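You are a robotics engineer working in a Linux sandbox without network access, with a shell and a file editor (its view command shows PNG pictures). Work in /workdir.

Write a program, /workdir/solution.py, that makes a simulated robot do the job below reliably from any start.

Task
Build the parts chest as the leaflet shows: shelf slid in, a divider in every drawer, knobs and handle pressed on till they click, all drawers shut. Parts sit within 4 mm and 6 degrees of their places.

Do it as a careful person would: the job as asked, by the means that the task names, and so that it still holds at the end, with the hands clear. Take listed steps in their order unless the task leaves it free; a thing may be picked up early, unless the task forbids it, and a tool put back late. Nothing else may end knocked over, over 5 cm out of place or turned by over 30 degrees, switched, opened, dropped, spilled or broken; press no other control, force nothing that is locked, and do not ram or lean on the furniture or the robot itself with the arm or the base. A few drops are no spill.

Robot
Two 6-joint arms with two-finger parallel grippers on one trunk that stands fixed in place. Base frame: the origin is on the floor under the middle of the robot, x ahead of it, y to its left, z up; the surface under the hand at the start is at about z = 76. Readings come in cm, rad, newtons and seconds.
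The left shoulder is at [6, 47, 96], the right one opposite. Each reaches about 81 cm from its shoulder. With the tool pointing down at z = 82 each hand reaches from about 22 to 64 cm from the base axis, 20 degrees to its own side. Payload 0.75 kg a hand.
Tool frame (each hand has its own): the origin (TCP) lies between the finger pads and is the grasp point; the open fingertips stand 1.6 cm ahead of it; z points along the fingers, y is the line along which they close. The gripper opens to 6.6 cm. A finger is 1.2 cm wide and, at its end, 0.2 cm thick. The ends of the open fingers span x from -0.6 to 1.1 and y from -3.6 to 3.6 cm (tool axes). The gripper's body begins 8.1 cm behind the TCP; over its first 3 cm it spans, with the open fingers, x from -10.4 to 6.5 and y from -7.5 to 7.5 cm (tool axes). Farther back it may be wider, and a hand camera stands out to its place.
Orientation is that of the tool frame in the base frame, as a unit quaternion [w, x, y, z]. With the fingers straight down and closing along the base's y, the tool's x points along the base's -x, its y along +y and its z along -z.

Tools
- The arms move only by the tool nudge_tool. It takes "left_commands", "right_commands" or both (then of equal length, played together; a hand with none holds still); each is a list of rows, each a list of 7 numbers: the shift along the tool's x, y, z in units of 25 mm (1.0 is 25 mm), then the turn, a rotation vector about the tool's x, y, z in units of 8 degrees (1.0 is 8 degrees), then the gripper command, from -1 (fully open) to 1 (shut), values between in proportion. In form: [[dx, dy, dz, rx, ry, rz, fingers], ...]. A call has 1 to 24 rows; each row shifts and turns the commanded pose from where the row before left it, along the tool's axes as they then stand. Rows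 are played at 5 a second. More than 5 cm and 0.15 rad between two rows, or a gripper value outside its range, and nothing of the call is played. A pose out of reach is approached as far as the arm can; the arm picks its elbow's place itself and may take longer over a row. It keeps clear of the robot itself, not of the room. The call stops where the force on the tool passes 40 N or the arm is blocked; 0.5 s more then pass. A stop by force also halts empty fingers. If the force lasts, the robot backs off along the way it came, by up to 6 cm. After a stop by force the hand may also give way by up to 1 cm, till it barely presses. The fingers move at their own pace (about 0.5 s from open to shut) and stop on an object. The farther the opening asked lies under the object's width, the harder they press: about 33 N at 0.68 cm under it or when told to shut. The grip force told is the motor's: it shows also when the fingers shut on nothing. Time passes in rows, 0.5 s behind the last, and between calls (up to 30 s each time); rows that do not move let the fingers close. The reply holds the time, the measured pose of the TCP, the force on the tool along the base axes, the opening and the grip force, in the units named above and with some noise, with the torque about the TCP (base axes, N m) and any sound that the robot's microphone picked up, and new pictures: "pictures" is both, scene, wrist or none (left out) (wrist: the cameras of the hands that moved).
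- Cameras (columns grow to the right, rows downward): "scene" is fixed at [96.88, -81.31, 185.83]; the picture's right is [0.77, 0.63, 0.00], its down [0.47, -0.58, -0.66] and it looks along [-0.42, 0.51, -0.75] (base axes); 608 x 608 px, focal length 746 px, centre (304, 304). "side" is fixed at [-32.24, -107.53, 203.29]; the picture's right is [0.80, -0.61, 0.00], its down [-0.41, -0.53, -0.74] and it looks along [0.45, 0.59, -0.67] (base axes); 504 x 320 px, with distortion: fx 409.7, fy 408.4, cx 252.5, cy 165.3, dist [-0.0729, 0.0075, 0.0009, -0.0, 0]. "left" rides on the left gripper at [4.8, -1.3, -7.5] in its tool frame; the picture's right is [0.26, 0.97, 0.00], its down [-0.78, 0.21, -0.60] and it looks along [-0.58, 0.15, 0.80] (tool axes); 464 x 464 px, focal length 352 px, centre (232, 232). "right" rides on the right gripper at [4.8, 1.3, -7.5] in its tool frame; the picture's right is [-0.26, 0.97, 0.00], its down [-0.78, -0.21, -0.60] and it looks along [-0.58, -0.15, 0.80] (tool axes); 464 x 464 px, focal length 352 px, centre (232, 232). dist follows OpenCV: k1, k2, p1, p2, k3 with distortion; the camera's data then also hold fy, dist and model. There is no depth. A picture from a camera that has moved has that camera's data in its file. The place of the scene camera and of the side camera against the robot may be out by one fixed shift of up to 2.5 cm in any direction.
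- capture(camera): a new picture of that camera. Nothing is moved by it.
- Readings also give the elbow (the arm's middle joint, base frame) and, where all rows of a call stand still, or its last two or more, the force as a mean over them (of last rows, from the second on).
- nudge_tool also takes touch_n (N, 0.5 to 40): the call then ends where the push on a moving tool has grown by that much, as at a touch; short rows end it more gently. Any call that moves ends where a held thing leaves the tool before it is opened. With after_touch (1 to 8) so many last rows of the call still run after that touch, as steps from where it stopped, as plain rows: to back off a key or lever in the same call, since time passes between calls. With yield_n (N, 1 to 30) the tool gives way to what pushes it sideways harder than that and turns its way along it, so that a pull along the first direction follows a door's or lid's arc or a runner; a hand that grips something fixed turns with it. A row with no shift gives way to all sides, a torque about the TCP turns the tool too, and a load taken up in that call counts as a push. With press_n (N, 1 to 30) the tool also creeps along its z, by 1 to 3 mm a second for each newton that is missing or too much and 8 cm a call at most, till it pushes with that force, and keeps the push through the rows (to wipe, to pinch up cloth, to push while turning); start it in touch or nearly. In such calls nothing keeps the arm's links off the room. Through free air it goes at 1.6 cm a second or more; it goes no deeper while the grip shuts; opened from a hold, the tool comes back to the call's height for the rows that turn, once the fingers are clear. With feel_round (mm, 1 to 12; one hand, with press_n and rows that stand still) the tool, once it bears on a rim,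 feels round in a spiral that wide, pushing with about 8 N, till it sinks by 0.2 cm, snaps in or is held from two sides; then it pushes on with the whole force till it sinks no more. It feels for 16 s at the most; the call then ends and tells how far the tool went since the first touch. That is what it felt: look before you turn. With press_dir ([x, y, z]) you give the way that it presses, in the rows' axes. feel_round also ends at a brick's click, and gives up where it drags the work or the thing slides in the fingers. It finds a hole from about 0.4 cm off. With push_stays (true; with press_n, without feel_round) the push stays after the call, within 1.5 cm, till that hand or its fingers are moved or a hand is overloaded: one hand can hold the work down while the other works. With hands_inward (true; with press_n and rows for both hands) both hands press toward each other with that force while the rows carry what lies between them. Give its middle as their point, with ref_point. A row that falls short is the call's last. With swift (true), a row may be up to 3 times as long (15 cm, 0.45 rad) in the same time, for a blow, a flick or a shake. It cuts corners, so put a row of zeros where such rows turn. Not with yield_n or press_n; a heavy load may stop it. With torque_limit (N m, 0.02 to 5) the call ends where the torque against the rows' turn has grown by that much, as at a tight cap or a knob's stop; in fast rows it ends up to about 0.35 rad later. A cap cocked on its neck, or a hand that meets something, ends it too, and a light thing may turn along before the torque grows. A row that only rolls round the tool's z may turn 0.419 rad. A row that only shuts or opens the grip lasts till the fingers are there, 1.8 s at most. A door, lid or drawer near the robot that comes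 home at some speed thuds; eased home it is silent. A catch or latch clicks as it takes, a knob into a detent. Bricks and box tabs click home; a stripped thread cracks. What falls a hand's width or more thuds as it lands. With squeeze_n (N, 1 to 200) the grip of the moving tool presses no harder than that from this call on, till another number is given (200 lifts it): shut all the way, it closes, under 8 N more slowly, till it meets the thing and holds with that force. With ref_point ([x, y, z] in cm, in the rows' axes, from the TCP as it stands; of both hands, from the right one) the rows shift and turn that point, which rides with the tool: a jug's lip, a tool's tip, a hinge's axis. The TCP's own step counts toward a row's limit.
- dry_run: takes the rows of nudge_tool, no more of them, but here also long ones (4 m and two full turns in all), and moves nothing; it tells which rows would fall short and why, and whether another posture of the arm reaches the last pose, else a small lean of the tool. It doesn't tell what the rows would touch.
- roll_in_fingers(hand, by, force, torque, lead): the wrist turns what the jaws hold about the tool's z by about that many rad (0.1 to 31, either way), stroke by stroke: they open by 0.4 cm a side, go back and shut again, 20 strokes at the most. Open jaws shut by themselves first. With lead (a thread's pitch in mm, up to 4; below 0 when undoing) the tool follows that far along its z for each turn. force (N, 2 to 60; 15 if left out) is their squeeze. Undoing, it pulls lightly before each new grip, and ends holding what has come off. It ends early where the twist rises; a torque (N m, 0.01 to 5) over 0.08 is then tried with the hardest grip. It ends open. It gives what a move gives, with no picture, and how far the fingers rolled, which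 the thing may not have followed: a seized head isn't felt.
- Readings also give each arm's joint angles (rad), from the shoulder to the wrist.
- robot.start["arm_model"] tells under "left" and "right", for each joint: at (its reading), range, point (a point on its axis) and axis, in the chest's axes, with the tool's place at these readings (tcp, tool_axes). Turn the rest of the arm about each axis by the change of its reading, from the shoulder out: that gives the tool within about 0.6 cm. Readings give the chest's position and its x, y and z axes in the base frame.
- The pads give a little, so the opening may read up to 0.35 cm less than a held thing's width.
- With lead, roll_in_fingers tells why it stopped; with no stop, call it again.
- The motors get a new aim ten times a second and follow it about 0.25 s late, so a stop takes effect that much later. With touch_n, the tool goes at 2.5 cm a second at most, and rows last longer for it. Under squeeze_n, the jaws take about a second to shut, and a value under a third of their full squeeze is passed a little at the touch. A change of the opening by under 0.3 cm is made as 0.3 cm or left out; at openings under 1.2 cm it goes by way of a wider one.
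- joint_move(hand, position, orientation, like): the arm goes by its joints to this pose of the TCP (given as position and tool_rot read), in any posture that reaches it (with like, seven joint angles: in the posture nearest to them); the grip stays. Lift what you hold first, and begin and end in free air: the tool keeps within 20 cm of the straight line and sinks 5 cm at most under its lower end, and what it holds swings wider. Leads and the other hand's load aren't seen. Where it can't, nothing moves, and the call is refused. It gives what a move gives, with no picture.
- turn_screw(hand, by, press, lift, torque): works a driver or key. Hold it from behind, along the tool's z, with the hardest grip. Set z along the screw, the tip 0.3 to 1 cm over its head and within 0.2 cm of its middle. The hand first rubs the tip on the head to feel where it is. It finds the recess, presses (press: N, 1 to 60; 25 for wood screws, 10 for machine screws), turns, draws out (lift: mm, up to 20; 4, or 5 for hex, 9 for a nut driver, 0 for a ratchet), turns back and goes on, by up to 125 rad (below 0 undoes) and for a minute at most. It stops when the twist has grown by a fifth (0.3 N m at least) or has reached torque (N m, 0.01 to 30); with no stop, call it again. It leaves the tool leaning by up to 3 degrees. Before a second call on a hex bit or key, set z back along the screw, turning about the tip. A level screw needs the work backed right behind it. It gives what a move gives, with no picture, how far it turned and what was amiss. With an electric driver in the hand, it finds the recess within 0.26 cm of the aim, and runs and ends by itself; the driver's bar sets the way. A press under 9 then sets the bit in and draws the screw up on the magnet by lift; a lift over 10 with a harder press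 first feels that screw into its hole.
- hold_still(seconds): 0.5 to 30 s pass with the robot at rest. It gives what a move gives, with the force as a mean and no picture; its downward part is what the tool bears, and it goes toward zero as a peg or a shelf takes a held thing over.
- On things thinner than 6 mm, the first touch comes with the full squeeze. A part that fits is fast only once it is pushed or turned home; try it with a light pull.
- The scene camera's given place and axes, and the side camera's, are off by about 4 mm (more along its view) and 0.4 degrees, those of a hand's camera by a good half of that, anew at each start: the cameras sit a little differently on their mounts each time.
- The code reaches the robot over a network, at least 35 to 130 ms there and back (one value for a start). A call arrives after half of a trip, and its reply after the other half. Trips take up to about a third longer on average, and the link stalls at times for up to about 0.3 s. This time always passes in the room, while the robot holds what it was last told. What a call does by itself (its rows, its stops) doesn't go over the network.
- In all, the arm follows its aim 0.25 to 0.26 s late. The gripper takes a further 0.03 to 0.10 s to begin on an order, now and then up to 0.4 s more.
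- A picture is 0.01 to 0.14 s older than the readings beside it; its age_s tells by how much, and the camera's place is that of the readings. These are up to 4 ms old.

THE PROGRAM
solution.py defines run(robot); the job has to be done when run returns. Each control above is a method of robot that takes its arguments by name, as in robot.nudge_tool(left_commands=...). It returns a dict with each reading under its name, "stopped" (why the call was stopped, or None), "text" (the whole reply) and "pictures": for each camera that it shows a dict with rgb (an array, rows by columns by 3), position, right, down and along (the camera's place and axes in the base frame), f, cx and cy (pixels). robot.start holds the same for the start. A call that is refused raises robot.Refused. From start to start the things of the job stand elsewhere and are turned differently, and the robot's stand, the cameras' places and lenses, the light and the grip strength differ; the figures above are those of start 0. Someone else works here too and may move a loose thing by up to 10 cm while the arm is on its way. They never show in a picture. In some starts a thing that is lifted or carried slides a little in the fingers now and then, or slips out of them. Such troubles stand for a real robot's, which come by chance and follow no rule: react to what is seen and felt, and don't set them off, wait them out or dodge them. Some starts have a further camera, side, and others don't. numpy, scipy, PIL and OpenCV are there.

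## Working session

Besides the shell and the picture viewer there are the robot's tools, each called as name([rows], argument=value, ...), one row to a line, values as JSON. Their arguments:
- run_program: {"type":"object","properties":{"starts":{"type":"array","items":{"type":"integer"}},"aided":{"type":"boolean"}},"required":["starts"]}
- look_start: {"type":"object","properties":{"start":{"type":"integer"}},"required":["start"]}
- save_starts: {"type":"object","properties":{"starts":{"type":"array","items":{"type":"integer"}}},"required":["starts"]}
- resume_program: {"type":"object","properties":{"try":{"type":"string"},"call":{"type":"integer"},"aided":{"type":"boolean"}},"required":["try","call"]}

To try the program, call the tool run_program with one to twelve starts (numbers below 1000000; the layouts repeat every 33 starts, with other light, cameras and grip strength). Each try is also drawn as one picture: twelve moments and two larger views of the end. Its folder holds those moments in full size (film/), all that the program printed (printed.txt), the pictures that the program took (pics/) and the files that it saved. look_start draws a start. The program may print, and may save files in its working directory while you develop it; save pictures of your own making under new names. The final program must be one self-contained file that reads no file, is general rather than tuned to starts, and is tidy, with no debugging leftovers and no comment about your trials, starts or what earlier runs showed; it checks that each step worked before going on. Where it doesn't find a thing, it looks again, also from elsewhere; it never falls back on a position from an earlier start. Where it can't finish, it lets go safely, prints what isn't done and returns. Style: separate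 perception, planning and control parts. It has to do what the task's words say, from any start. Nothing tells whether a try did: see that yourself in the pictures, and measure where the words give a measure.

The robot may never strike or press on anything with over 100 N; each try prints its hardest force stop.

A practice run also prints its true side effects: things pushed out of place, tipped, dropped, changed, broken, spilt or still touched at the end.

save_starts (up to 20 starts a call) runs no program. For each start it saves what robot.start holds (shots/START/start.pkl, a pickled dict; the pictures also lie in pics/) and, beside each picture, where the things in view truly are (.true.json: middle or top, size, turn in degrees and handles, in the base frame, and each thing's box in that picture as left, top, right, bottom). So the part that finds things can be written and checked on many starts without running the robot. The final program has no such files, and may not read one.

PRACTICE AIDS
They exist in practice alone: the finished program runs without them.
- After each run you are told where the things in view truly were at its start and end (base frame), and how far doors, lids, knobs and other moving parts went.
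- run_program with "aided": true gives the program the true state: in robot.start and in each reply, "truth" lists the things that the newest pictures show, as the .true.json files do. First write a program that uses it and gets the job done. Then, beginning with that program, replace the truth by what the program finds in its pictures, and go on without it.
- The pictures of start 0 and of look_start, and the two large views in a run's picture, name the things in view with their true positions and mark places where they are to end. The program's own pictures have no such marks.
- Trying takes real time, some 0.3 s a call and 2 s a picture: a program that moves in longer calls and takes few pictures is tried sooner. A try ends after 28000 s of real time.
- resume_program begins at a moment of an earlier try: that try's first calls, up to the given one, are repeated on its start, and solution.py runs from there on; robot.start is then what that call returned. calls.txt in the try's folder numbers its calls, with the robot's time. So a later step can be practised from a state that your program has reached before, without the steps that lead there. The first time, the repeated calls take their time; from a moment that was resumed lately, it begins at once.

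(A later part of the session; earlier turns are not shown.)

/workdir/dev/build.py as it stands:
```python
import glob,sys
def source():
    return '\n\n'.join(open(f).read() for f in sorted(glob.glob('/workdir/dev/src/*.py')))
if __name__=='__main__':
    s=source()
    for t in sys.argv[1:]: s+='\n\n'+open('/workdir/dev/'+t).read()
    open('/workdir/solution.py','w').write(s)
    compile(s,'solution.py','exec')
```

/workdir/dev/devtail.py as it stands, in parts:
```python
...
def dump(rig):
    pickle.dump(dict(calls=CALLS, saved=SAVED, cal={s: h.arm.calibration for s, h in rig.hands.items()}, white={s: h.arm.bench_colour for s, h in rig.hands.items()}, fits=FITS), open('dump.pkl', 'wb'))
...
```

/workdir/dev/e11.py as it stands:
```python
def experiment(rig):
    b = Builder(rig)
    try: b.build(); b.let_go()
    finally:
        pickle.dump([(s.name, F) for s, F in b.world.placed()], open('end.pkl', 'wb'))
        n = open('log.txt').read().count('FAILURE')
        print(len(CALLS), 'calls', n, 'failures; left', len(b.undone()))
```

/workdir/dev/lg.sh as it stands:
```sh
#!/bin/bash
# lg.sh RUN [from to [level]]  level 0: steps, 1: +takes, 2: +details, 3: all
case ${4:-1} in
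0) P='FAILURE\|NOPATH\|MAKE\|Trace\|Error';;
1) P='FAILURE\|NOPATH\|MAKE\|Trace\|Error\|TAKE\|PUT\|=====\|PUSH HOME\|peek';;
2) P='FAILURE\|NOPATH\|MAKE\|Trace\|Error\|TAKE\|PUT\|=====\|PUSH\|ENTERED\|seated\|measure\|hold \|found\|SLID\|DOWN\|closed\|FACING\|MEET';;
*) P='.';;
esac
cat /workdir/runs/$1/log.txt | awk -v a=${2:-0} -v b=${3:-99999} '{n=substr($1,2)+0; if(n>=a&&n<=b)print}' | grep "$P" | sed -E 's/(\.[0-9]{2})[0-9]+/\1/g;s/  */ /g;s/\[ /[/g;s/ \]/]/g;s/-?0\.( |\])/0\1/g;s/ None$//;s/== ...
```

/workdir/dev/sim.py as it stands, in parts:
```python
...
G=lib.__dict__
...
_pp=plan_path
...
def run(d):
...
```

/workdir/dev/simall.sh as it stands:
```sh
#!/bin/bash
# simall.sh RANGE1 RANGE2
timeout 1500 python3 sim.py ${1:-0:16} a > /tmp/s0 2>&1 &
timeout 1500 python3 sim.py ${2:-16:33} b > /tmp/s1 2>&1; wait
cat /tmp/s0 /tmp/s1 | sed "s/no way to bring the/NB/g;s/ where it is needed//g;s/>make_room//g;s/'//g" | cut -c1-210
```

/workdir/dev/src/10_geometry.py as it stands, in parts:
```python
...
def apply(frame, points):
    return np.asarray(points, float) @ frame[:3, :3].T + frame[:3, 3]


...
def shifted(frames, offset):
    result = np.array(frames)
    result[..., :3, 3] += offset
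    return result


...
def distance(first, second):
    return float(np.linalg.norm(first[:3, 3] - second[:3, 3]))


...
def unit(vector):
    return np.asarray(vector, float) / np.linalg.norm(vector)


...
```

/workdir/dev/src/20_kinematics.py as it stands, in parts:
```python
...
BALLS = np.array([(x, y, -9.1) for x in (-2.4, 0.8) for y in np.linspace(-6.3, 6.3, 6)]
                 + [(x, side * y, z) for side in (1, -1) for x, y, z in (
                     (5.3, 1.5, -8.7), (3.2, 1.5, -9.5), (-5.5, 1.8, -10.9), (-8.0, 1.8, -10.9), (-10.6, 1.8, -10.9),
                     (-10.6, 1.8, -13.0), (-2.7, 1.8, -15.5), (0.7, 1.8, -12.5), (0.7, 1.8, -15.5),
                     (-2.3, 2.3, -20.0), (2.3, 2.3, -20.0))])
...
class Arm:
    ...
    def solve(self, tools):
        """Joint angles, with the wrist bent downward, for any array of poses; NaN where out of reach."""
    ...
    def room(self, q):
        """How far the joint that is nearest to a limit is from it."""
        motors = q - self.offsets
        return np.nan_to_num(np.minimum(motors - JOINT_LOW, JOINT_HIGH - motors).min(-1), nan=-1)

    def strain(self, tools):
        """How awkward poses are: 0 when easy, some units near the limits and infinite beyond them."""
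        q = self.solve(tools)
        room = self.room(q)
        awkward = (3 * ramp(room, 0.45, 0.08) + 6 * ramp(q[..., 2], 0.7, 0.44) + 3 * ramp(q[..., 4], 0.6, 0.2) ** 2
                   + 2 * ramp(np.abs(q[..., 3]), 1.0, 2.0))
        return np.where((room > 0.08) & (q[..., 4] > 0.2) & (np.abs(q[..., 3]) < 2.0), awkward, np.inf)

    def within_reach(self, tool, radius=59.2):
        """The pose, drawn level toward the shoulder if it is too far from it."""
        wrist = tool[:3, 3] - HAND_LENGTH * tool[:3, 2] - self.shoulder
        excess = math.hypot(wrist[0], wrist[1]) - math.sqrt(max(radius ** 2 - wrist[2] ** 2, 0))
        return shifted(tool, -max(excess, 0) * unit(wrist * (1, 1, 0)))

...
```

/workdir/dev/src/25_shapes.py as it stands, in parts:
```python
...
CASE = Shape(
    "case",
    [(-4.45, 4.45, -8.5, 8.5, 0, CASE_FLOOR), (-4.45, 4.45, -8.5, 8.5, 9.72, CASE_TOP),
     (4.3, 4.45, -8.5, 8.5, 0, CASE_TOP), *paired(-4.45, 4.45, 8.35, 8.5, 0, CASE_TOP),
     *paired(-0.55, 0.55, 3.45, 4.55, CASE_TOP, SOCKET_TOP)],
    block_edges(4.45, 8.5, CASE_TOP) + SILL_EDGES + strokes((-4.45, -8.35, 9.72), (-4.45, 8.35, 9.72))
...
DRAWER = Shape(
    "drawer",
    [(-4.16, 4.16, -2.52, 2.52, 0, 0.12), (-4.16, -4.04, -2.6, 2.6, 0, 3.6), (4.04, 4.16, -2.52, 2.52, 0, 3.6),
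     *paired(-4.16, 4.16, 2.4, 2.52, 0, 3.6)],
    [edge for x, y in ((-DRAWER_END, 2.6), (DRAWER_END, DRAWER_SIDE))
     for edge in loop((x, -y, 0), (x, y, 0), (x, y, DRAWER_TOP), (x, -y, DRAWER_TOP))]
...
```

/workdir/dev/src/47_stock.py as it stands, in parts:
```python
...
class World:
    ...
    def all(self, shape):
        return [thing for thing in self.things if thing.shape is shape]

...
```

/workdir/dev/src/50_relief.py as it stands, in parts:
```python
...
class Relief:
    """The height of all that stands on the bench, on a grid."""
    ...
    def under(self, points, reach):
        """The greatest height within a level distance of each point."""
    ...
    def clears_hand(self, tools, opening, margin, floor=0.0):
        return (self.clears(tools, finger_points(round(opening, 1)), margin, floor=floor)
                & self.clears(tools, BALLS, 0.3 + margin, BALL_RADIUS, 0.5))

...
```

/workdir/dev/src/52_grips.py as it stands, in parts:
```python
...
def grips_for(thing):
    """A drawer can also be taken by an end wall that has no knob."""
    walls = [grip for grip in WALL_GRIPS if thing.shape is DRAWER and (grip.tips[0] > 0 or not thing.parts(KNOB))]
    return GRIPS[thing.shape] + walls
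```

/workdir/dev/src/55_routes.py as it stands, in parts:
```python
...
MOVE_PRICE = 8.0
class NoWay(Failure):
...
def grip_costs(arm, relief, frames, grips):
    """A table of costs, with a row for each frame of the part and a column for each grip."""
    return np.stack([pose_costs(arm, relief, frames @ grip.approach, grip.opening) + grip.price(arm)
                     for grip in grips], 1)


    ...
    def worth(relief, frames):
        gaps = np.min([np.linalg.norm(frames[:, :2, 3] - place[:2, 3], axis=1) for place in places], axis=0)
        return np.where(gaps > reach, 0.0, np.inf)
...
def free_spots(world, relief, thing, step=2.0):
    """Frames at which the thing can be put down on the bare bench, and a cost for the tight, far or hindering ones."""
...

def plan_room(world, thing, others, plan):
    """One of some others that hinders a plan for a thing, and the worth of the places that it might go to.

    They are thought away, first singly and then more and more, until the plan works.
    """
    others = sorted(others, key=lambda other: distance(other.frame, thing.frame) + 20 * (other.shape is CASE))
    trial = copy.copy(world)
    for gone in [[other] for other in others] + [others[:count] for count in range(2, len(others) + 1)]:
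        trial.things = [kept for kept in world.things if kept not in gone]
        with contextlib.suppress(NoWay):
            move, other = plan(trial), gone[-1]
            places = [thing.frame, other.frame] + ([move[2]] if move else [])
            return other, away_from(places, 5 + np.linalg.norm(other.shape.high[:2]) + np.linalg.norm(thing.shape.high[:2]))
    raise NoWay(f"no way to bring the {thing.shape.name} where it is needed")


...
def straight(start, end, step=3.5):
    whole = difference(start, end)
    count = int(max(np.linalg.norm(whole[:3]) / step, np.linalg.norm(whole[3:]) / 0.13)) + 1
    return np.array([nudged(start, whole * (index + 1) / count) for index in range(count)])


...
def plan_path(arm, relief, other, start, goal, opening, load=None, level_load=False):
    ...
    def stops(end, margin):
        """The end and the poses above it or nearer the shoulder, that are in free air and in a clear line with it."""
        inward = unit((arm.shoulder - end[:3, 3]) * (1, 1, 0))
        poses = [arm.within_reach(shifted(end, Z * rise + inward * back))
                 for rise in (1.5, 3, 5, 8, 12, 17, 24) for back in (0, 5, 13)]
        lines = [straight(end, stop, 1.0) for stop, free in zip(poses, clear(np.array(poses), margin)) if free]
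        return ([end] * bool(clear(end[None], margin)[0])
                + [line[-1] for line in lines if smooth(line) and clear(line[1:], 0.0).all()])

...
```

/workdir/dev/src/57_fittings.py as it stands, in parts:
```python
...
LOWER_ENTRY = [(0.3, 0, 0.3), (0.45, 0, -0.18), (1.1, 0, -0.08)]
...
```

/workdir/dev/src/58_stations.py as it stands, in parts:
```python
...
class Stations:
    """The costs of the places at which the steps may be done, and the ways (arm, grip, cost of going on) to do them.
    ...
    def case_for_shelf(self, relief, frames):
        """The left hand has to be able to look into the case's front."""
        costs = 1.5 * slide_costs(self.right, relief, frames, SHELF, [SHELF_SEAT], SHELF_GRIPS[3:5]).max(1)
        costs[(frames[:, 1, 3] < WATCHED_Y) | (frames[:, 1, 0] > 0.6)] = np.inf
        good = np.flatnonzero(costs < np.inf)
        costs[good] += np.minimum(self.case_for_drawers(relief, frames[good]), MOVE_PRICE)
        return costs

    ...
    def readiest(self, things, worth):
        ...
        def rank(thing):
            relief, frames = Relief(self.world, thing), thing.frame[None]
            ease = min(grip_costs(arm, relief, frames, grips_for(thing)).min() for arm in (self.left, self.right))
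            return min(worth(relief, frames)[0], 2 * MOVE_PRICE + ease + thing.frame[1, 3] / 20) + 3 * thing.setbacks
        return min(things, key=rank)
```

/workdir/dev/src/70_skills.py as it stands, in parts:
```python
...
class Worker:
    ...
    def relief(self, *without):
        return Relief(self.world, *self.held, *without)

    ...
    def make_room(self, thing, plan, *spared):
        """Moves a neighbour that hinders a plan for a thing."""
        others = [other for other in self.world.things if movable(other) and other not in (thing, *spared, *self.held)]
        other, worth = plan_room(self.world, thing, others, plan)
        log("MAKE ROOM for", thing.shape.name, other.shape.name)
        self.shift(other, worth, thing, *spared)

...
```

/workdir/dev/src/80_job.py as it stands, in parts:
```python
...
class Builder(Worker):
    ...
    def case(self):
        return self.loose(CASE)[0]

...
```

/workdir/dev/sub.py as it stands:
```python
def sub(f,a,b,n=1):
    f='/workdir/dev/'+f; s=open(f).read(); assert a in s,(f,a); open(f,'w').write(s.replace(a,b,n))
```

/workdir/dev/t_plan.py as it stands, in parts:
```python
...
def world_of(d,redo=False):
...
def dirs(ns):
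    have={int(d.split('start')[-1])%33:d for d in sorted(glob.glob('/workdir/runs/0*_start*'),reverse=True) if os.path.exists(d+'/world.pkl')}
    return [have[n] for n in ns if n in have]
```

View /workdir/v/a.png

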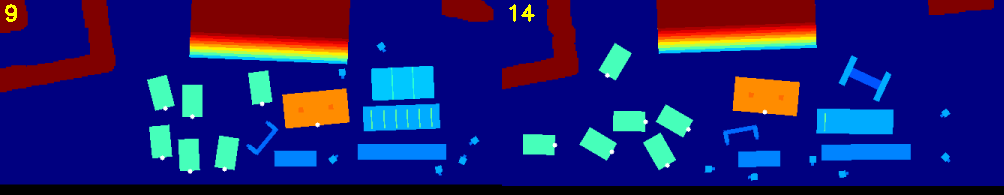

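```bash
cd /workdir/dev; cat > /tmp/t.py <<'E'
import sys; sys.path.insert(0,'/workdir/dev')
import os; os.chdir('/workdir/dev')
from sim import *
import sim
def pp2(arm,relief,other,start,goal,opening,load=None,level_load=False):
    try: return sim._pp(arm,relief,other,start,goal,opening,load,level_load)
    except NoWay:
        pickle.dump((arm.side,arm.calibration,relief.heights,other,start,goal,opening,load),open('/tmp/np.pkl','wb')); raise SystemExit
G['plan_path']=pp2
run(dirs([14])[0])
E
python3 /tmp/t.py; cat > /tmp/t2.py <<'E'
import sys; sys.path.insert(0,'/workdir/dev')
from t_plan import *
side,cal,H,other,start,goal,opening,load=pickle.load(open('/tmp/np.pkl','rb'))
w,arms=world_of(dirs([14])[0]); arm=arms[side]; R=Relief(w); R.heights=H
np.set_printoptions(precision=1,suppress=True)
for nm,end in (('start',start),('goal',goal)):
    P=apply(end,BALLS); h=R.under(P,2.4); print(nm,end[:3,3],[(p,round(float(x),1)) for p,x in zip(P,h) if p[2]-76-2.4<x], arm.strain(end))
    inward = unit((arm.shoulder - end[:3, 3]) * (1, 1, 0))
    for rise in (1.5,3,5,8,12,17):
      for back in (0,5,13):
        T=arm.within_reach(shifted(end,Z*rise+inward*back)); line=straight(end,T,1.0); q=arm.solve(line)
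        print(' ',rise,back,[int(R.clears_hand(T[None],opening,m,m)[0]) for m in (1.4,.6)],int(R.clears_hand(line[1:],opening,0).all()),round(arm.room(q).min(),2),end=';')
    print()
E
python3 /tmp/t2.py
```

```text
start [49.2 14.  81.6] [] 2.6105819346582533
  1.5 0 [1, 1] 1 0.14;  1.5 5 [1, 1] 1 0.17;  1.5 13 [1, 1] 1 0.17;  3 0 [1, 1] 1 0.14;  3 5 [1, 1] 1 0.18;  3 13 [1, 1] 1 0.18;  5 0 [1, 1] 1 0.14;  5 5 [1, 1] 1 0.17;  5 13 [1, 1] 1 0.18;  8 0 [1, 1] 1 0.14;  8 5 [1, 1] 1 0.17;  8 13 [1, 1] 1 0.18;  12 0 [1, 1] 1 0.14;  12 5 [1, 1] 1 0.16;  12 13 [1, 1] 1 0.17;  17 0 [1, 1] 1 0.15;  17 5 [1, 1] 1 0.16;  17 13 [1, 1] 1 0.17;
goal [66.9 34.  84.4] [(array([66.8, 41.4, 92.6]), 60.0)] 1.1230987898543137
  1.5 0 [0, 0] 1 0.32;  1.5 5 [0, 1] 0 0.35;  1.5 13 [1, 1] 0 0.35;  3 0 [0, 0] 1 0.32;  3 5 [0, 1] 0 0.35;  3 13 [1, 1] 0 0.36;  5 0 [0, 0] 1 0.32;  5 5 [0, 1] 0 0.35;  5 13 [1, 1] 0 0.36;  8 0 [0, 0] 1 0.32;  8 5 [0, 1] 0 0.34;  8 13 [1, 1] 0 0.35;  12 0 [0, 0] 1 0.29;  12 5 [0, 1] 0 0.34;  12 13 [1, 1] 0 0.35;  17 0 [0, 0] 1 0.26;  17 5 [0, 1] 0 0.34;  17 13 [1, 1] 0 0.35;
```

```bash
cd /workdir/dev; python3 - <<'E'
from sub import sub
sub('src/55_routes.py','''        """The end and the poses above it or nearer the shoulder, that are in free air and in a clear line with it."""
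        inward = unit((arm.shoulder - end[:3, 3]) * (1, 1, 0))
        poses = [arm.within_reach(shifted(end, Z * rise + inward * back))
                 for rise in (1.5, 3, 5, 8, 12, 17, 24) for back in (0, 5, 13)]''','''        """The end and the poses above it or nearer the robot, that are in free air and in a clear line with it."""
        inward, middle = (unit((aim - end[:3, 3]) * (1, 1, 0)) for aim in (arm.shoulder, 30 * X))
        poses = [arm.within_reach(shifted(end, Z * rise + back))
                 for rise in (1.5, 3, 5, 8, 12, 17, 24) for back in (0, 5 * inward, 13 * inward, 7 * middle)]''')
E
cat > /tmp/t2.py <<'E'
import sys; sys.path.insert(0,'/workdir/dev')
from t_plan import *
w,arms=world_of(dirs([9])[0]); np.set_printoptions(precision=1,suppress=True,linewidth=200)
st=Stations(w,arms['left'],arms['right']); case=w.all(CASE)[0]
R=Relief(w,case); print(case.frame[:3,3], st.case_for_shelf(R,case.frame[None]))
for t in [case]+w.all(DRAWER):
    R=Relief(w,t); print(t.shape.name,t.frame[:2,3],[grip_costs(a,R,t.frame[None],grips_for(t)).min().round(1) for a in arms.values()])
R=Relief(w,case); spots,c=free_spots(w,R,case); v=st.case_for_shelf(R,spots); print(len(spots),(v<np.inf).sum())
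for i in np.argsort(v+c)[:5]: print(spots[i][:2,3],np.degrees(np.arctan2(spots[i][1,0],spots[i][0,0])),v[i],c[i])
E
python3 /tmp/t2.py
```

```text
[ 55.  -20.4  76. ] [inf]
case [ 55.  -20.4] [np.float64(inf), np.float64(0.1)]
drawer [57.  12.6] [np.float64(1.3), np.float64(inf)]
drawer [59.1 21. ] [np.float64(2.1), np.float64(inf)]
drawer [60.6 -5.5] [np.float64(inf), np.float64(inf)]
drawer [43.2  3.4] [np.float64(0.5), np.float64(3.2)]
drawer [46.1 21. ] [np.float64(0.5), np.float64(inf)]
drawer [42.6 13.5] [np.float64(0.5), np.float64(10.9)]
1858 0
[ 61.9 -62. ] 0.0 inf 6.018617634898872
[ 63.9 -62. ] 0.0 inf 6.049816180233911
[ 65.9 -62. ] 0.0 inf 6.088492067963253
[ 67.9 -62. ] 0.0 inf 6.1344065933485545
[ 49.9 -22. ] 0.0 inf 2.9435896600530183
```

```bash
cd /workdir/dev; python3 - <<'E'
from sub import sub
f='src/55_routes.py'
sub(f,'''def plan_room(world, thing, others, plan):
    """One of some others that hinders a plan for a thing, and the worth of the places that it might go to.

    They are thought away, first singly and then more and more, until the plan works.
    """
    others = sorted(others, key=lambda other: distance(other.frame, thing.frame) + 20 * (other.shape is CASE))
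    trial = copy.copy(world)
    for gone in [[other] for other in others] + [others[:count] for count in range(2, len(others) + 1)]:
''','''def taking_cost(arms, world, thing):
    relief = Relief(world, thing)
    return min(grip_costs(arm, relief, thing.frame[None], grips_for(thing)).min() for arm in arms)


def plan_room(arms, world, thing, others, plan):
    """One of some others that hinders a plan for a thing, and the worth of the places that it might go to.

    They are thought away, first singly and then more and more, until the plan works; those that
    are hemmed in themselves come last.
    """
    others = sorted(others, key=lambda other: distance(other.frame, thing.frame) + 20 * (other.shape is CASE))
    handy = [other for other in others if taking_cost(arms, world, other) < np.inf]
    others = handy + [other for other in others if other not in handy]
    trial = copy.copy(world)
    for gone in [[other] for other in handy] + [others[:count + 1] for count in range(len(others))]:
''')
sub('src/70_skills.py','plan_room(self.world, thing, others, plan)','plan_room(self.free_arms, self.world, thing, others, plan)')
sub('src/58_stations.py','''            relief, frames = Relief(self.world, thing), thing.frame[None]
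            ease = min(grip_costs(arm, relief, frames, grips_for(thing)).min() for arm in (self.left, self.right))
            return min(worth(relief, frames)[0], 2 * MOVE_PRICE + ease + thing.frame[1, 3] / 20) + 3 * thing.setbacks
''','''            moving = 2 * MOVE_PRICE + taking_cost((self.left, self.right), self.world, thing) + thing.frame[1, 3] / 20
            return min(worth(Relief(self.world, thing), thing.frame[None])[0], moving) + 3 * thing.setbacks
''')
E
timeout 570 ./simall.sh 9,14,16:22 22:30
```

```text
9 han2 cas6 she1 dra25 div6 kno10 41s 754 ok room3  
14 she1 dra26 div6 kno7 cas1 han2 33s 668 ok room0  
16 cas2 she2 kno9 dra24 div6 han1 46s 687 ok room1  
17 cas4 she1 dra25 div6 kno8 han1 38s 705 ok room1  {no knob is found fit_knob>loose: 1}
18 cas5 she1 han2 dra39 div6 kno10 77s 915 ok room8  
19 cas2 she1 han2 dra24 div6 kno8 93s 666 ok room1  {no clear path for the right hand fit_divider>store_drawers>shift>carry>take>close_on>travel_and_look>travel>park>go>pp>plan_path: 1}
20 cas3 she1 dra25 div6 kno9 han1 35s 694 ok room2  
21 cas3 she1 dra32 div6 kno11 han1 44s 806 ok room2  {no way to take the drawer fit_knob>best_way: 1}
22 cas4 she1 dra25 div6 kno7 han2 34s 695 ok room1  
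23 cas3 she1 dra24 div6 kno8 han1 33s 668 ok room0  
24 cas3 she1 div6 dra24 kno9 han1 34s 688 ok room1  {no way to take the drawer fit_knob>best_way: 1}
25 cas3 she1 han2 dra26 div6 kno7 40s 693 ok room1  
26 cas2 she1 div6 dra23 kno10 han2 32s 687 ok room0  
27 she1 dra26 div6 kno8 cas1 han1 37s 662 ok room1 {nowatch} 
28 she1 han2 dra24 div6 kno8 cas1 37s 656 ok room1  
29 cas3 she1 dra24 div6 kno11 han2 39s 711 ok room1  
```

```bash
cd /workdir/dev
python3 build.py devtail.py e11.py
```

```text
(no output)
```

run_program(starts=[4,15,17,30,14,9,2], aided=true)

```text
start 4: the program ran to its end; ended at 2628 s after 1671 calls; force stops 0; side effects: none; picture: runs/023_start4/film.png
truly, at the start (base frame, cm): chest case middle [58.0, 8.3, 81.3], turned -93.0 degrees; ribbed shelf middle [68.7, -25.1, 77.9], turned 91.0 degrees; small steel drawer middle [45.0, 43.2, 77.8], turned -83.0 degrees; drawer divider middle [52.2, -16.2, 78.4], turned -97.0 degrees; small steel drawer middle [41.6, 32.0, 77.8], turned -90.0 degrees; drawer divider middle [51.8, -19.4, 78.4], turned -97.0 degrees; small steel drawer middle [42.5, 22.5, 77.8], turned -68.0 degrees; drawer divider middle [51.4, -22.6, 78.4], turned -97.0 degrees; small steel drawer middle [65.5, 43.7, 77.8], turned -66.0 degrees; drawer divider middle [51.0, -25.7, 78.4], turned -97.0 degrees; small steel drawer middle [57.3, 32.4, 77.8], turned -80.0 degrees; drawer divider middle [50.6, -28.9, 78.4], turned -97.0 degrees; small steel drawer middle [55.7, 23.7, 77.8], turned -80.0 degrees; drawer divider middle [50.2, -32.1, 78.4], turned -97.0 degrees; red knob middle [44.5, -7.9, 76.8], turned -130.0 degrees; red knob middle [39.3, -7.3, 76.9], turned 95.0 degrees
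truly, at the end (base frame, cm): chest case middle [62.0, 8.6, 81.3], turned -89.0 degrees; ribbed shelf middle [62.0, 8.5, 82.2], turned 91.0 degrees; small steel drawer middle [62.1, 3.0, 79.2], turned -90.0 degrees; drawer divider middle [62.2, 14.3, 79.2], turned 1.0 degrees; small steel drawer middle [61.9, 14.1, 83.5], turned -89.0 degrees; drawer divider middle [62.4, 2.9, 79.2], turned -179.0 degrees; small steel drawer middle [62.0, 8.5, 83.5], turned -89.0 degrees; drawer divider middle [62.2, 14.0, 83.5], turned 1.0 degrees; small steel drawer middle [62.0, 14.2, 79.2], turned -89.0 degrees; drawer divider middle [62.4, 3.0, 83.5], turned -179.0 degrees; small steel drawer middle [62.1, 3.0, 83.5], turned -89.0 degrees; drawer divider middle [62.3, 8.7, 79.2], turned -180.0 degrees; small steel drawer middle [62.0, 8.6, 79.2], turned -89.0 degrees; drawer divider middle [62.3, 8.5, 83.5], turned -179.0 degrees; red knob middle [57.5, 2.9, 79.2], turned 90.0 degrees; red knob middle [57.4, 8.5, 79.2], turned 91.0 degrees
1671 calls 3 failures; left 0

start 15: the program ran to its end; ended at 2095 s after 1037 calls; force stops 0; side effects: none; picture: runs/023_start15/film.png
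truly, at the start (base frame, cm): chest case middle [57.7, -2.6, 81.3], turned -80.0 degrees; ribbed shelf middle [71.7, -29.3, 77.9], turned 31.0 degrees; small steel drawer middle [45.4, 33.5, 77.8], turned -70.0 degrees; drawer divider middle [53.0, -28.4, 78.4], turned -97.0 degrees; small steel drawer middle [42.6, 23.9, 77.8], turned -82.0 degrees; drawer divider middle [52.6, -31.6, 78.4], turned -97.0 degrees; small steel drawer middle [42.1, 15.5, 77.8], turned -76.0 degrees; drawer divider middle [52.2, -34.8, 78.4], turned -97.0 degrees; small steel drawer middle [56.4, 34.2, 77.8], turned -80.0 degrees; drawer divider middle [51.8, -38.0, 78.4], turned -97.0 degrees; small steel drawer middle [58.3, 24.4, 77.8], turned -103.0 degrees; drawer divider middle [51.4, -41.1, 78.4], turned -97.0 degrees; small steel drawer middle [59.9, 11.9, 77.8], turned -74.0 degrees; drawer divider middle [51.0, -44.3, 78.4], turned -97.0 degrees; red knob middle [57.7, -17.7, 76.8], turned -132.0 degrees; red knob middle [45.0, -16.4, 76.8], turned -115.0 degrees
truly, at the end (base frame, cm): chest case middle [57.7, -2.6, 81.3], turned -80.0 degrees; ribbed shelf middle [57.7, -2.6, 82.2], turned 100.0 degrees; small steel drawer middle [42.0, 27.5, 77.8], turned 119.0 degrees; drawer divider middle [54.1, 21.9, 77.8], turned 90.0 degrees; small steel drawer middle [41.8, 17.7, 77.8], turned 120.0 degrees; drawer divider middle [46.4, 56.1, 77.8], turned 90.0 degrees; small steel drawer middle [42.1, 41.7, 77.8], turned -1.0 degrees; drawer divider middle [41.8, 27.3, 77.8], turned -151.0 degrees; small steel drawer middle [46.4, 55.9, 77.8], turned 0.0 degrees; drawer divider middle [52.1, 43.8, 77.8], turned 90.0 degrees; small steel drawer middle [52.2, 43.5, 77.8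], turned 0.0 degrees; drawer divider middle [41.6, 17.5, 77.8], turned -150.0 degrees; small steel drawer middle [54.1, 21.6, 77.8], turned 0.0 degrees; drawer divider middle [42.0, 42.1, 77.8], turned 90.0 degrees; red knob middle [45.8, 20.0, 77.8], turned 120.0 degrees; red knob middle [21.7, 4.2, 5.4], turned 37.0 degrees
1037 calls 8 failures; left 9

start 17: the program ran to its end; ended at 2983 s after 1974 calls; force stops 1, the hardest at 40 N; side effects: none; picture: runs/023_start17/film.png
truly, at the start (base frame, cm): chest case middle [53.1, -6.0, 81.3], turned 100.0 degrees; ribbed shelf middle [67.4, -30.9, 77.8], turned -106.0 degrees; small steel drawer middle [44.4, 29.8, 77.8], turned -79.0 degrees; drawer divider middle [52.2, -25.5, 78.4], turned -90.0 degrees; small steel drawer middle [44.2, 21.2, 77.8], turned -89.0 degrees; drawer divider middle [52.2, -28.7, 78.4], turned -90.0 degrees; small steel drawer middle [44.1, 11.2, 77.8], turned -118.0 degrees; drawer divider middle [52.2, -31.9, 78.4], turned -90.0 degrees; small steel drawer middle [57.8, 31.9, 77.8], turned -68.0 degrees; drawer divider middle [52.2, -35.1, 78.4], turned -90.0 degrees; small steel drawer middle [59.8, 22.9, 77.8], turned -84.0 degrees; drawer divider middle [52.2, -38.3, 78.4], turned -90.0 degrees; small steel drawer middle [59.5, 14.6, 77.8], turned -81.0 degrees; drawer divider middle [52.2, -41.5, 78.4], turned -90.0 degrees; red knob middle [58.0, -20.8, 76.8], turned 176.0 degrees; red knob middle [47.0, -27.6, 76.8], turned -122.0 degrees
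truly, at the end (base frame, cm): chest case middle [53.5, -8.2, 81.3], turned -105.0 degrees; ribbed shelf middle [53.6, -8.3, 82.2], turned -105.0 degrees; small steel drawer middle [51.9, 30.0, 77.8], turned 0.0 degrees; drawer divider middle [46.2, 5.7, 77.8], turned -60.0 degrees; small steel drawer middle [44.1, 20.2, 77.8], turned -31.0 degrees; drawer divider middle [45.5, 52.7, 77.8], turned 90.0 degrees; small steel drawer middle [46.3, 38.7, 77.8], turned 152.0 degrees; drawer divider middle [53.8, 18.3, 77.8], turned 91.0 degrees; small steel drawer middle [46.1, 6.0, 77.8], turned -150.0 degrees; drawer divider middle [51.9, 30.3, 77.8], turned 91.0 degrees; small steel drawer middle [53.9, 18.0, 77.8], turned 1.0 degrees; drawer divider middle [44.3, 20.4, 77.8], turned -120.0 degrees; small steel drawer middle [45.6, 52.3, 77.8], turned 0.0 degrees; drawer divider middle [46.1, 38.5, 77.8], turned -118.0 degrees; red knob middle [39.9, 11.8, 76.9], turned 164.0 degrees; red knob middle [47.0, -27.6, 76.8], turned -122.0 degrees
1974 calls 9 failures; left 12

start 30: the program ran to its end; ended at 2349 s after 1244 calls; force stops 0; side effects: none; picture: runs/023_start30/film.png
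truly, at the start (base frame, cm): chest case middle [56.7, 3.9, 81.3], turned -109.0 degrees; ribbed shelf middle [65.7, -28.7, 78.3], turned 128.0 degrees; small steel drawer middle [44.1, 39.8, 77.8], turned -66.0 degrees; drawer divider middle [52.6, -21.2, 78.4], turned -93.0 degrees; small steel drawer middle [41.9, 29.7, 77.8], turned -107.0 degrees; drawer divider middle [52.4, -24.4, 78.4], turned -93.0 degrees; small steel drawer middle [41.1, 18.0, 77.8], turned -93.0 degrees; drawer divider middle [52.3, -27.6, 78.4], turned -93.0 degrees; small steel drawer middle [61.5, 37.7, 77.8], turned -97.0 degrees; drawer divider middle [52.1, -30.8, 78.4], turned -93.0 degrees; small steel drawer middle [55.9, 28.7, 77.8], turned -85.0 degrees; drawer divider middle [52.0, -34.0, 78.4], turned -93.0 degrees; small steel drawer middle [56.1, 18.5, 77.8], turned -103.0 degrees; drawer divider middle [51.8, -37.1, 78.4], turned -93.0 degrees; red knob middle [49.7, -43.5, 76.8], turned 146.0 degrees; red knob middle [68.6, -43.3, 76.9], turned 94.0 degrees
truly, at the end (base frame, cm): chest case middle [53.7, -7.5, 81.3], turned -102.0 degrees; ribbed shelf middle [52.5, -7.1, 82.2], turned 78.0 degrees; small steel drawer middle [44.8, 54.9, 77.8], turned 1.0 degrees; drawer divider middle [44.9, 55.1, 77.8], turned -89.0 degrees; small steel drawer middle [41.0, 30.4, 77.8], turned 121.0 degrees; drawer divider middle [49.0, 43.1, 77.8], turned 92.0 degrees; small steel drawer middle [43.1, 20.4, 77.8], turned 120.0 degrees; drawer divider middle [40.8, 30.4, 77.8], turned 31.0 degrees; small steel drawer middle [56.8, 34.4, 77.8], turned 151.0 degrees; drawer divider middle [42.9, 20.2, 77.8], turned 30.0 degrees; small steel drawer middle [49.1, 42.7, 77.8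], turned 2.0 degrees; drawer divider middle [56.7, 34.1, 77.8], turned -119.0 degrees; small steel drawer middle [41.1, 42.7, 77.8], turned 0.0 degrees; drawer divider middle [41.0, 43.0, 77.8], turned 90.0 degrees; red knob middle [49.2, 38.1, 77.8], turned 2.0 degrees; red knob middle [59.1, 38.4, 77.8], turned 151.0 degrees
1244 calls 10 failures; left 9

start 14: the program ran to its end; ended at 2042 s after 1048 calls; force stops 0; side effects: chest knob1 on the floor; picture: runs/023_start14/film.png
truly, at the start (base frame, cm): chest case middle [58.1, -7.1, 81.3], turned -95.0 degrees; ribbed shelf middle [68.1, -34.8, 78.1], turned 51.0 degrees; small steel drawer middle [44.8, 33.5, 77.8], turned -86.0 degrees; drawer divider middle [51.2, -22.6, 78.4], turned -91.0 degrees; small steel drawer middle [44.1, 22.7, 77.8], turned -108.0 degrees; drawer divider middle [51.2, -25.8, 78.4], turned -91.0 degrees; small steel drawer middle [48.0, 14.0, 77.8], turned -101.0 degrees; drawer divider middle [51.1, -29.0, 78.4], turned -91.0 degrees; small steel drawer middle [67.9, 33.1, 77.8], turned -122.0 degrees; drawer divider middle [51.1, -32.2, 78.4], turned -91.0 degrees; small steel drawer middle [60.5, 22.6, 77.8], turned -70.0 degrees; drawer divider middle [51.0, -35.3, 78.4], turned -91.0 degrees; small steel drawer middle [59.5, 10.5, 77.8], turned -109.0 degrees; drawer divider middle [51.0, -38.5, 78.4], turned -91.0 degrees; red knob middle [36.8, -3.2, 76.8], turned -161.0 degrees; red knob middle [39.0, 8.2, 76.9], turned 88.0 degrees
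truly, at the end (base frame, cm): chest case middle [58.2, -7.1, 81.3], turned -95.0 degrees; ribbed shelf middle [58.2, -7.1, 82.2], turned 85.0 degrees; small steel drawer middle [54.2, 35.7, 77.8], turned 0.0 degrees; drawer divider middle [47.4, 9.6, 77.8], turned 179.0 degrees; small steel drawer middle [42.4, 51.9, 77.8], turned 0.0 degrees; drawer divider middle [50.0, 57.9, 77.8], turned 119.0 degrees; small steel drawer middle [43.8, 23.5, 77.8], turned 148.0 degrees; drawer divider middle [43.8, 37.3, 77.8], turned -121.0 degrees; small steel drawer middle [47.8, 9.6, 77.8], turned 89.0 degrees; drawer divider middle [54.1, 36.0, 77.8], turned -91.0 degrees; small steel drawer middle [50.2, 57.6, 77.8], turned 29.0 degrees; drawer divider middle [43.6, 23.2, 77.8], turned -121.0 degrees; small steel drawer middle [43.8, 37.6, 77.8], turned 149.0 degrees; drawer divider middle [42.3, 52.2, 77.8], turned 90.0 degrees; red knob middle [54.1, 31.1, 77.8], turned 180.0 degrees; red knob middle [38.6, 8.4, 0.9], turned -120.0 degrees
1048 calls 7 failures; left 9

start 9: the program ran to its end; ended at 1295 s after 621 calls; force stops 0; side effects: none; picture: runs/023_start9/film.png
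truly, at the start (base frame, cm): chest case middle [54.8, -20.6, 81.3], turned -85.0 degrees; ribbed shelf middle [61.4, -43.8, 78.3], turned -88.0 degrees; small steel drawer middle [46.1, 20.9, 77.8], turned -86.0 degrees; drawer divider middle [51.8, -35.4, 78.4], turned -88.0 degrees; small steel drawer middle [42.6, 13.3, 77.8], turned -88.0 degrees; drawer divider middle [51.9, -38.6, 78.4], turned -88.0 degrees; small steel drawer middle [43.1, 3.2, 77.8], turned -99.0 degrees; drawer divider middle [52.0, -41.8, 78.4], turned -88.0 degrees; small steel drawer middle [59.2, 20.8, 77.8], turned -76.0 degrees; drawer divider middle [52.1, -45.0, 78.4], turned -88.0 degrees; small steel drawer middle [57.0, 12.4, 77.8], turned -92.0 degrees; drawer divider middle [52.2, -48.2, 78.4], turned -88.0 degrees; small steel drawer middle [60.5, -5.7, 77.8], turned -82.0 degrees; drawer divider middle [52.3, -51.4, 78.4], turned -88.0 degrees; red knob middle [46.0, -62.4, 76.8], turned -132.0 degrees; red knob middle [38.1, -53.4, 76.9], turned -40.0 degrees
truly, at the end (base frame, cm): chest case middle [66.9, -46.9, 82.4], turned 149.0 degrees; ribbed shelf middle [67.2, -46.8, 83.3], turned 149.0 degrees; small steel drawer middle [43.5, 17.8, 77.8], turned 120.0 degrees; drawer divider middle [41.4, 42.1, 77.8], turned 90.0 degrees; small steel drawer middle [51.6, 37.8, 77.8], turned 0.0 degrees; drawer divider middle [51.9, -38.7, 78.4], turned -89.0 degrees; small steel drawer middle [43.4, 29.8, 77.8], turned 0.0 degrees; drawer divider middle [49.6, 50.0, 77.8], turned 120.0 degrees; small steel drawer middle [49.7, 49.8, 77.8], turned 30.0 degrees; drawer divider middle [43.4, 30.1, 77.8], turned 90.0 degrees; small steel drawer middle [41.5, 41.8, 77.8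], turned 0.0 degrees; drawer divider middle [43.2, 17.7, 77.8], turned 30.0 degrees; small steel drawer middle [60.5, -5.7, 77.8], turned -82.0 degrees; drawer divider middle [51.7, 38.1, 77.8], turned 90.0 degrees; red knob middle [46.0, -62.4, 76.8], turned -132.0 degrees; red knob middle [38.1, -53.4, 76.9], turned -40.0 degrees
621 calls 7 failures; left 16

start 2: the program ran to its end; ended at 2243 s after 1200 calls; force stops 0; side effects: chest rest was pushed out of place; picture: runs/023_start2/film.png
truly, at the start (base frame, cm): chest case middle [58.9, -3.3, 81.3], turned -88.0 degrees; ribbed shelf middle [69.6, -34.3, 78.0], turned -153.0 degrees; small steel drawer middle [41.8, 31.2, 77.8], turned -77.0 degrees; drawer divider middle [52.4, -27.6, 78.4], turned -89.0 degrees; small steel drawer middle [47.7, 22.8, 77.8], turned -96.0 degrees; drawer divider middle [52.5, -30.8, 78.4], turned -89.0 degrees; small steel drawer middle [47.8, 11.3, 77.8], turned -91.0 degrees; drawer divider middle [52.5, -34.0, 78.4], turned -89.0 degrees; small steel drawer middle [54.7, 34.6, 77.8], turned -91.0 degrees; drawer divider middle [52.5, -37.2, 78.4], turned -89.0 degrees; small steel drawer middle [60.5, 23.4, 77.8], turned -84.0 degrees; drawer divider middle [52.6, -40.4, 78.4], turned -89.0 degrees; small steel drawer middle [61.6, 10.2, 77.8], turned -88.0 degrees; drawer divider middle [52.6, -43.6, 78.4], turned -89.0 degrees; red knob middle [46.0, -55.5, 76.8], turned 151.0 degrees; red knob middle [65.1, -21.9, 76.9], turned 61.0 degrees
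truly, at the end (base frame, cm): chest case middle [52.1, -53.9, 81.3], turned 164.0 degrees; ribbed shelf middle [52.2, -53.5, 82.2], turned 164.0 degrees; small steel drawer middle [42.0, 29.9, 77.8], turned 119.0 degrees; drawer divider middle [52.1, 18.2, 77.8], turned 59.0 degrees; small steel drawer middle [44.0, 20.0, 77.8], turned 119.0 degrees; drawer divider middle [46.0, 54.5, 77.8], turned 120.0 degrees; small steel drawer middle [42.3, 40.0, 77.8], turned -60.0 degrees; drawer divider middle [54.3, 36.5, 77.8], turned 89.0 degrees; small steel drawer middle [54.2, 36.2, 77.8], turned 0.0 degrees; drawer divider middle [41.8, 29.8, 77.8], turned -151.0 degrees; small steel drawer middle [46.1, 54.2, 77.8], turned 30.0 degrees; drawer divider middle [43.7, 19.9, 77.8], turned -151.0 degrees; small steel drawer middle [51.9, 18.0, 77.8], turned -31.0 degrees; drawer divider middle [42.6, 40.1, 77.8], turned 30.0 degrees; red knob middle [48.0, 22.2, 77.8], turned -61.0 degrees; red knob middle [46.1, 32.1, 77.8], turned -61.0 degrees
1200 calls 7 failures; left 9
```

```bash
cd /workdir/dev; for s in 4 15 17 30 14 9 2; do echo "--- $s"; W=170 ./lg.sh 023_start$s 0 3000 0 | grep -v " = " ; done
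```

```text
--- 4
101 FAILURE the shelf does not go home push_home cpu14 w120
133 MAKE ROOM for case shelf
170 MAKE ROOM for shelf case
189 FAILURE the case is not where it was fit_shelf>fetch>shift>make_room>shift>carry>put>measure cpu37 w258
234 MAKE ROOM for shelf case
279 NOPATH right True p[52. 6. 80] z[0.5 0.4 -0.8] q[0.9 1. 0.9 -0.3 0.5 0.6] clear[1.4] gap33
279 NOPATH p[61. -17. 84.] z[0.2 -0.6 -0.8] q[0.7 nan nan nan nan nan] clear[1.4] gap41
279 FAILURE no clear path for the right hand fit_shelf>slide_in>travel>go>plan_path>plan_path cpu56 w382
376 MAKE ROOM for drawer knob
--- 15
615 FAILURE the knob is not where it was fit_knob>fetch>shift>carry>take>close_on>measure cpu39 w675
803 FAILURE no knob is found fit_knob>loose cpu50 w926
837 FAILURE no knob is found fit_knob>loose cpu53 w996
870 FAILURE no knob is found fit_knob>loose cpu56 w1060
919 FAILURE no knob is found fit_knob>loose cpu60 w1136
953 FAILURE no knob is found fit_knob>loose cpu63 w1210
986 FAILURE no knob is found fit_knob>loose cpu67 w1283
1034 FAILURE no knob is found fit_knob>loose cpu70 w1361
--- 17
684 FAILURE the knob does not go in fit_knob>attempts cpu43 w707
812 FAILURE the knob does not go in fit_knob>attempts cpu50 w855
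1033 FAILURE the knob does not go in fit_knob>attempts cpu60 w1074
1171 FAILURE the knob does not go in fit_knob>attempts cpu65 w1211
1310 FAILURE the knob does not go in fit_knob>attempts cpu72 w1355
1465 FAILURE the knob does not go in fit_knob>attempts cpu79 w1532
1592 FAILURE the knob does not go in fit_knob>attempts cpu85 w1685
1756 FAILURE the knob does not go in fit_knob>attempts cpu92 w1867
1954 FAILURE stopped in row 6 (right hand): the force on the tool passed its limit at 40 N (the readings are from after the stop); the commanded pose is now the measured 
--- 30
775 FAILURE stopped in row 3 (right hand): the held thing left the tool; the commanded pose is now the measured one fit_knob>fetch>shift>carry>put>travel_and_look>travel>
854 MAKE ROOM for knob case
966 FAILURE the case is not where it was push_home>shift>carry>put>measure cpu59 w1020
1000 FAILURE the case is not where it was push_home>gauge>measure cpu61 w1061
1027 FAILURE the case is not where it was fit_drawer>shift>carry>take>close_on>measure cpu64 w1102
1067 FAILURE stopped in row 3 (right hand): the held thing left the tool; the commanded pose is now the measured one fit_drawer>shift>carry>take>move_and_look>move>follow
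1094 FAILURE the case is not where it was push_home>gauge>measure cpu69 w1193
1148 FAILURE the shelf does not go home push_home cpu73 w1265
1193 FAILURE no way to bring the shelf where it is needed fit_shelf>fetch>shift>make_room>plan_room cpu88 w1335
1218 FAILURE no way to bring the shelf where it is needed fit_shelf>fetch>shift>make_room>plan_room cpu101 w1385
1242 FAILURE no way to bring the shelf where it is needed fit_shelf>fetch>shift>make_room>plan_room cpu113 w1445
--- 14
823 FAILURE the knob is not where it was fit_knob>fetch>shift>carry>take>close_on>measure cpu48 w903
871 FAILURE no knob is found fit_knob>loose cpu52 w975
903 FAILURE no knob is found fit_knob>loose cpu55 w1024
934 FAILURE no knob is found fit_knob>loose cpu58 w1070
983 FAILURE no knob is found fit_knob>loose cpu62 w1128
1015 FAILURE no knob is found fit_knob>loose cpu65 w1182
1046 FAILURE no knob is found fit_knob>loose cpu69 w1235
--- 9
22 MAKE ROOM for case handle
437 MAKE ROOM for drawer case
460 FAILURE the case is not where it was fit_divider>shift>make_room>shift>carry>put>measure cpu33 w480
486 FAILURE the case is not where it was push_home>shift>carry>take>close_on>measure cpu36 w528
514 FAILURE the case is not where it was push_home>gauge>measure cpu38 w576
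540 FAILURE the case is not where it was push_home>gauge>measure cpu40 w620
566 FAILURE the case is not where it was push_home>gauge>measure cpu42 w664
592 FAILURE the case is not where it was push_home>gauge>measure cpu44 w705
618 FAILURE the case is not where it was push_home>gauge>measure cpu46 w742
--- 2
814 MAKE ROOM for knob case
999 FAILURE the shelf does not go home push_home cpu56 w1077
1025 FAILURE the case is not where it was push_home>gauge>measure cpu58 w1116
1077 FAILURE the shelf does not go home push_home cpu62 w1185
1108 FAILURE no shelf is found fit_shelf>loose cpu67 w1236
1139 FAILURE no shelf is found fit_shelf>loose cpu72 w1287
1168 FAILURE no shelf is found fit_shelf>loose cpu76 w1333
1198 FAILURE no shelf is found fit_shelf>loose cpu81 w1380
```

View /workdir/runs/023_start4/film.png

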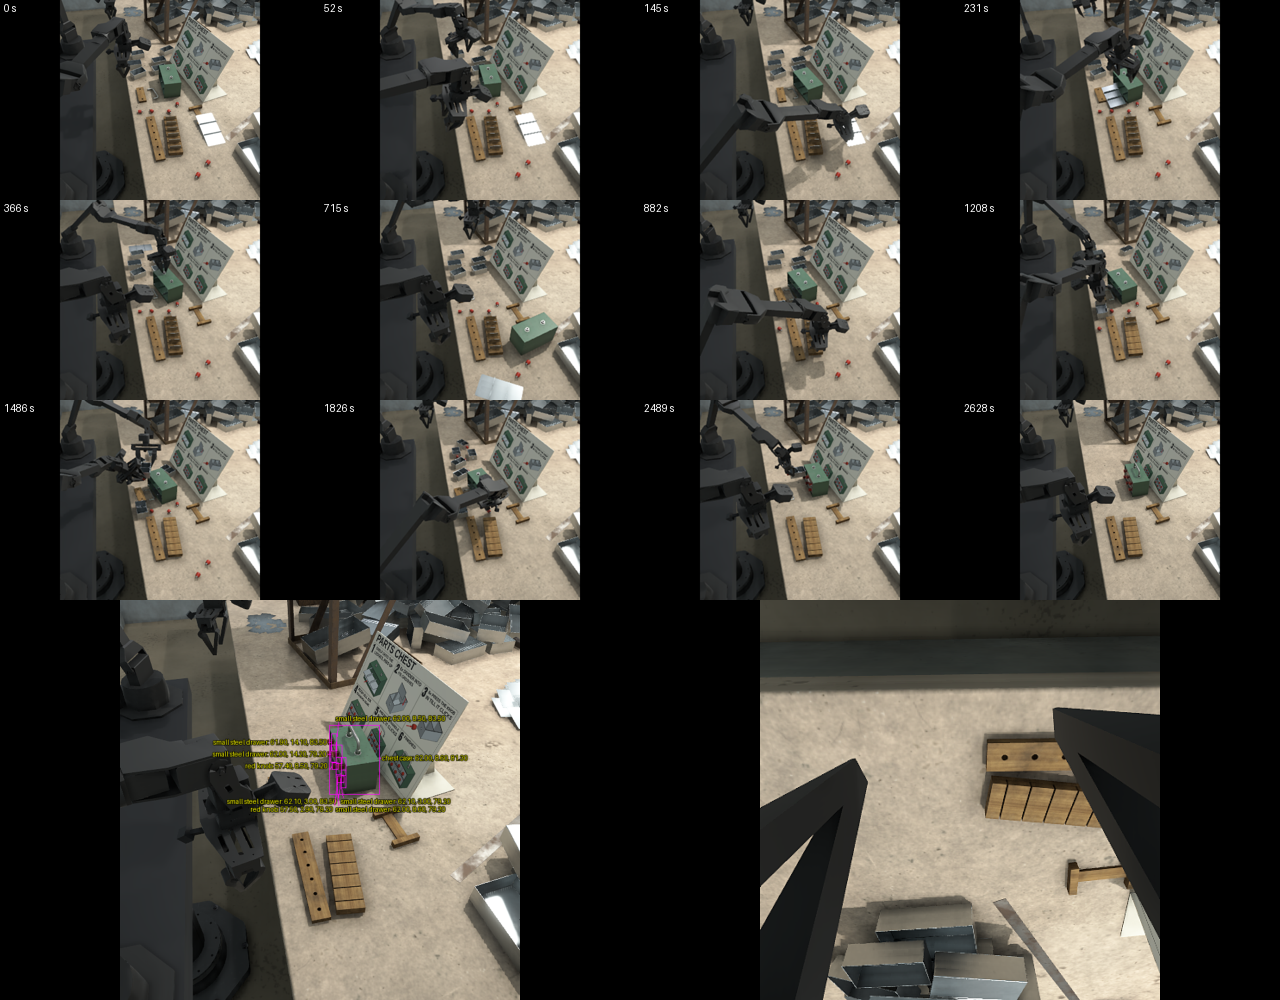

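```bash
cd /workdir/dev; W=170 ./lg.sh 023_start15 595 645 2; echo; W=170 ./lg.sh 023_start14 795 850 2; grep -h "found knob" ../runs/023_start1[45]/log.txt | head -14
```

```text
600 ENTERED 0.6 of 0.6 [-0.01 0.02]
601 PUSH 7 [41.41 -4.74 85.04] [-6.1 -9.2 1.6] []
602 PUSH 13 [41.48 -4.72 85.04] [-9.7 -16.6 -0.3] ['heard: snap']
603 PUSH 0 [41.51 -4.7 85.04] [-0.1 -1.2 0.1] []
606 PUT drawer [41.2 28. 76. -150 0]
609 hold drawer [0.26 -0.12 0.02 -0.46 -0.28 1.02] 0.88 81 1
613 measure drawer [41.44 27.88 75.97 -150.15 0.2] [-0.12 -0.03 -0.03 0.03 -0.2 0.07] 0.91 100
613 = fitting a knob cpu37 w670
613 TAKE knob right [-1.36 0 -0.28] 180 40 0.0 [44.27 -15.73 76.8 139.54 0]
615 measure knob [45.14 -15.33 76.79 140.8 0.02] [-0.4 -0.86 -0.01 0.01 -0.02 1.26] 0.53 55
615 FAILURE the knob is not where it was fit_knob>fetch>shift>carry>take>close_on>measure cpu39 w675
639 found handle [47.73 -13.14 76.62 -168.96 93.5] [-0.92 0.1 -0.08 3.29 -93.46 3.1]

797 PUT drawer [43.55 24. 76. -120 0]
800 hold drawer [0.11 -0.03 -0.03 -0.13 -0.18 0.04] 0.87 81 1
804 measure drawer [43.61 23.97 76.19 -121.35 0.54] [-0.08 -0.03 0.19 -0.01 -0.54 -1.13] 0.88 99
804 = fitting a knob cpu46 w871
804 TAKE drawer left [-2.6 0 1.4] 0 42 0.0 [48. -14.17 76.19 -59.27 0.17]
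805 measure drawer [47.96 -14.35 76.57 -59.37 0.11] [0.13 -0.12 0.38 -0.27 -0.08 -0.11] 0.94 97
807 measure drawer [47.94 -14.33 76.55 -59.32 0.18] [-0.02 -0.01 0.36 -0.06 0.08 0.05] 0.92 97
809 closed 5.08
810 hold drawer [0.05 0.01 0.07 -0.56 -0.05 1.09] 0.89 89 1
810 PUT drawer [49.55 16. 76. -120 0]
814 hold drawer [-0.03 0.01 -0.06 0.02 0.6 0.17] 0.89 89 1
818 measure drawer [49.6 15.96 76.31 -120.69 0.17] [-0.01 -0.08 0.31 -0.03 0.17 -0.75] 0.91 93
818 TAKE knob left [-1.1 0 -0.6] 180 0 0.0 [38.84 8.16 76.8 -93.56 0]
820 measure knob [36.68 6.94 76.86 -95.1 0.02] [1.35 -2.08 0.06 -0.01 -0.01 -1.55] 0.99 40
821 TAKE knob left [-1.1 0 -0.6] 0 0 0.0 [36.68 6.94 76.8 -95.1 0]
823 measure knob [36.71 8.35 76.77 55.94 0.01] [-1.4 -0.09 -0.03 0.01 0 151.05] 0.5 41
823 FAILURE the knob is not where it was fit_knob>fetch>shift>carry>take>close_on>measure cpu48 w903
847 found drawer [36.33 4.72 76. -90.39 0] [16.44 -5.67 0 0 0 30.3]
[20] found knob [ 38.84   8.16  76.8  -93.56   0.  ] None
[20] found knob [  41.47  -54.88   76.8  -138.06    0.  ] None
[20] found knob [  40.52  -18.86   76.8  -179.2     0.  ] None
[20] found knob [ 53.42 -53.75  76.8  125.14   0.  ] None
[20] found knob [36.7  -2.63 76.8  96.59  0.  ] None
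[20] found knob [ 37.55 -27.59  76.8  -85.33   0.  ] None
[20] found knob [  46.68  -20.54   76.8  -178.43    0.  ] None
[20] found knob [  52.67  -19.5    76.8  -120.22    0.  ] None
[20] found knob [ 57.64 -17.37  76.8  -27.98   0.  ] None
[20] found knob [ 36.61 -31.12  76.8   29.01   0.  ] None
[20] found knob [ 44.27 -15.73  76.8  139.54   0.  ] None
[20] found knob [  37.67  -22.5    76.8  -108.25    0.  ] None
```

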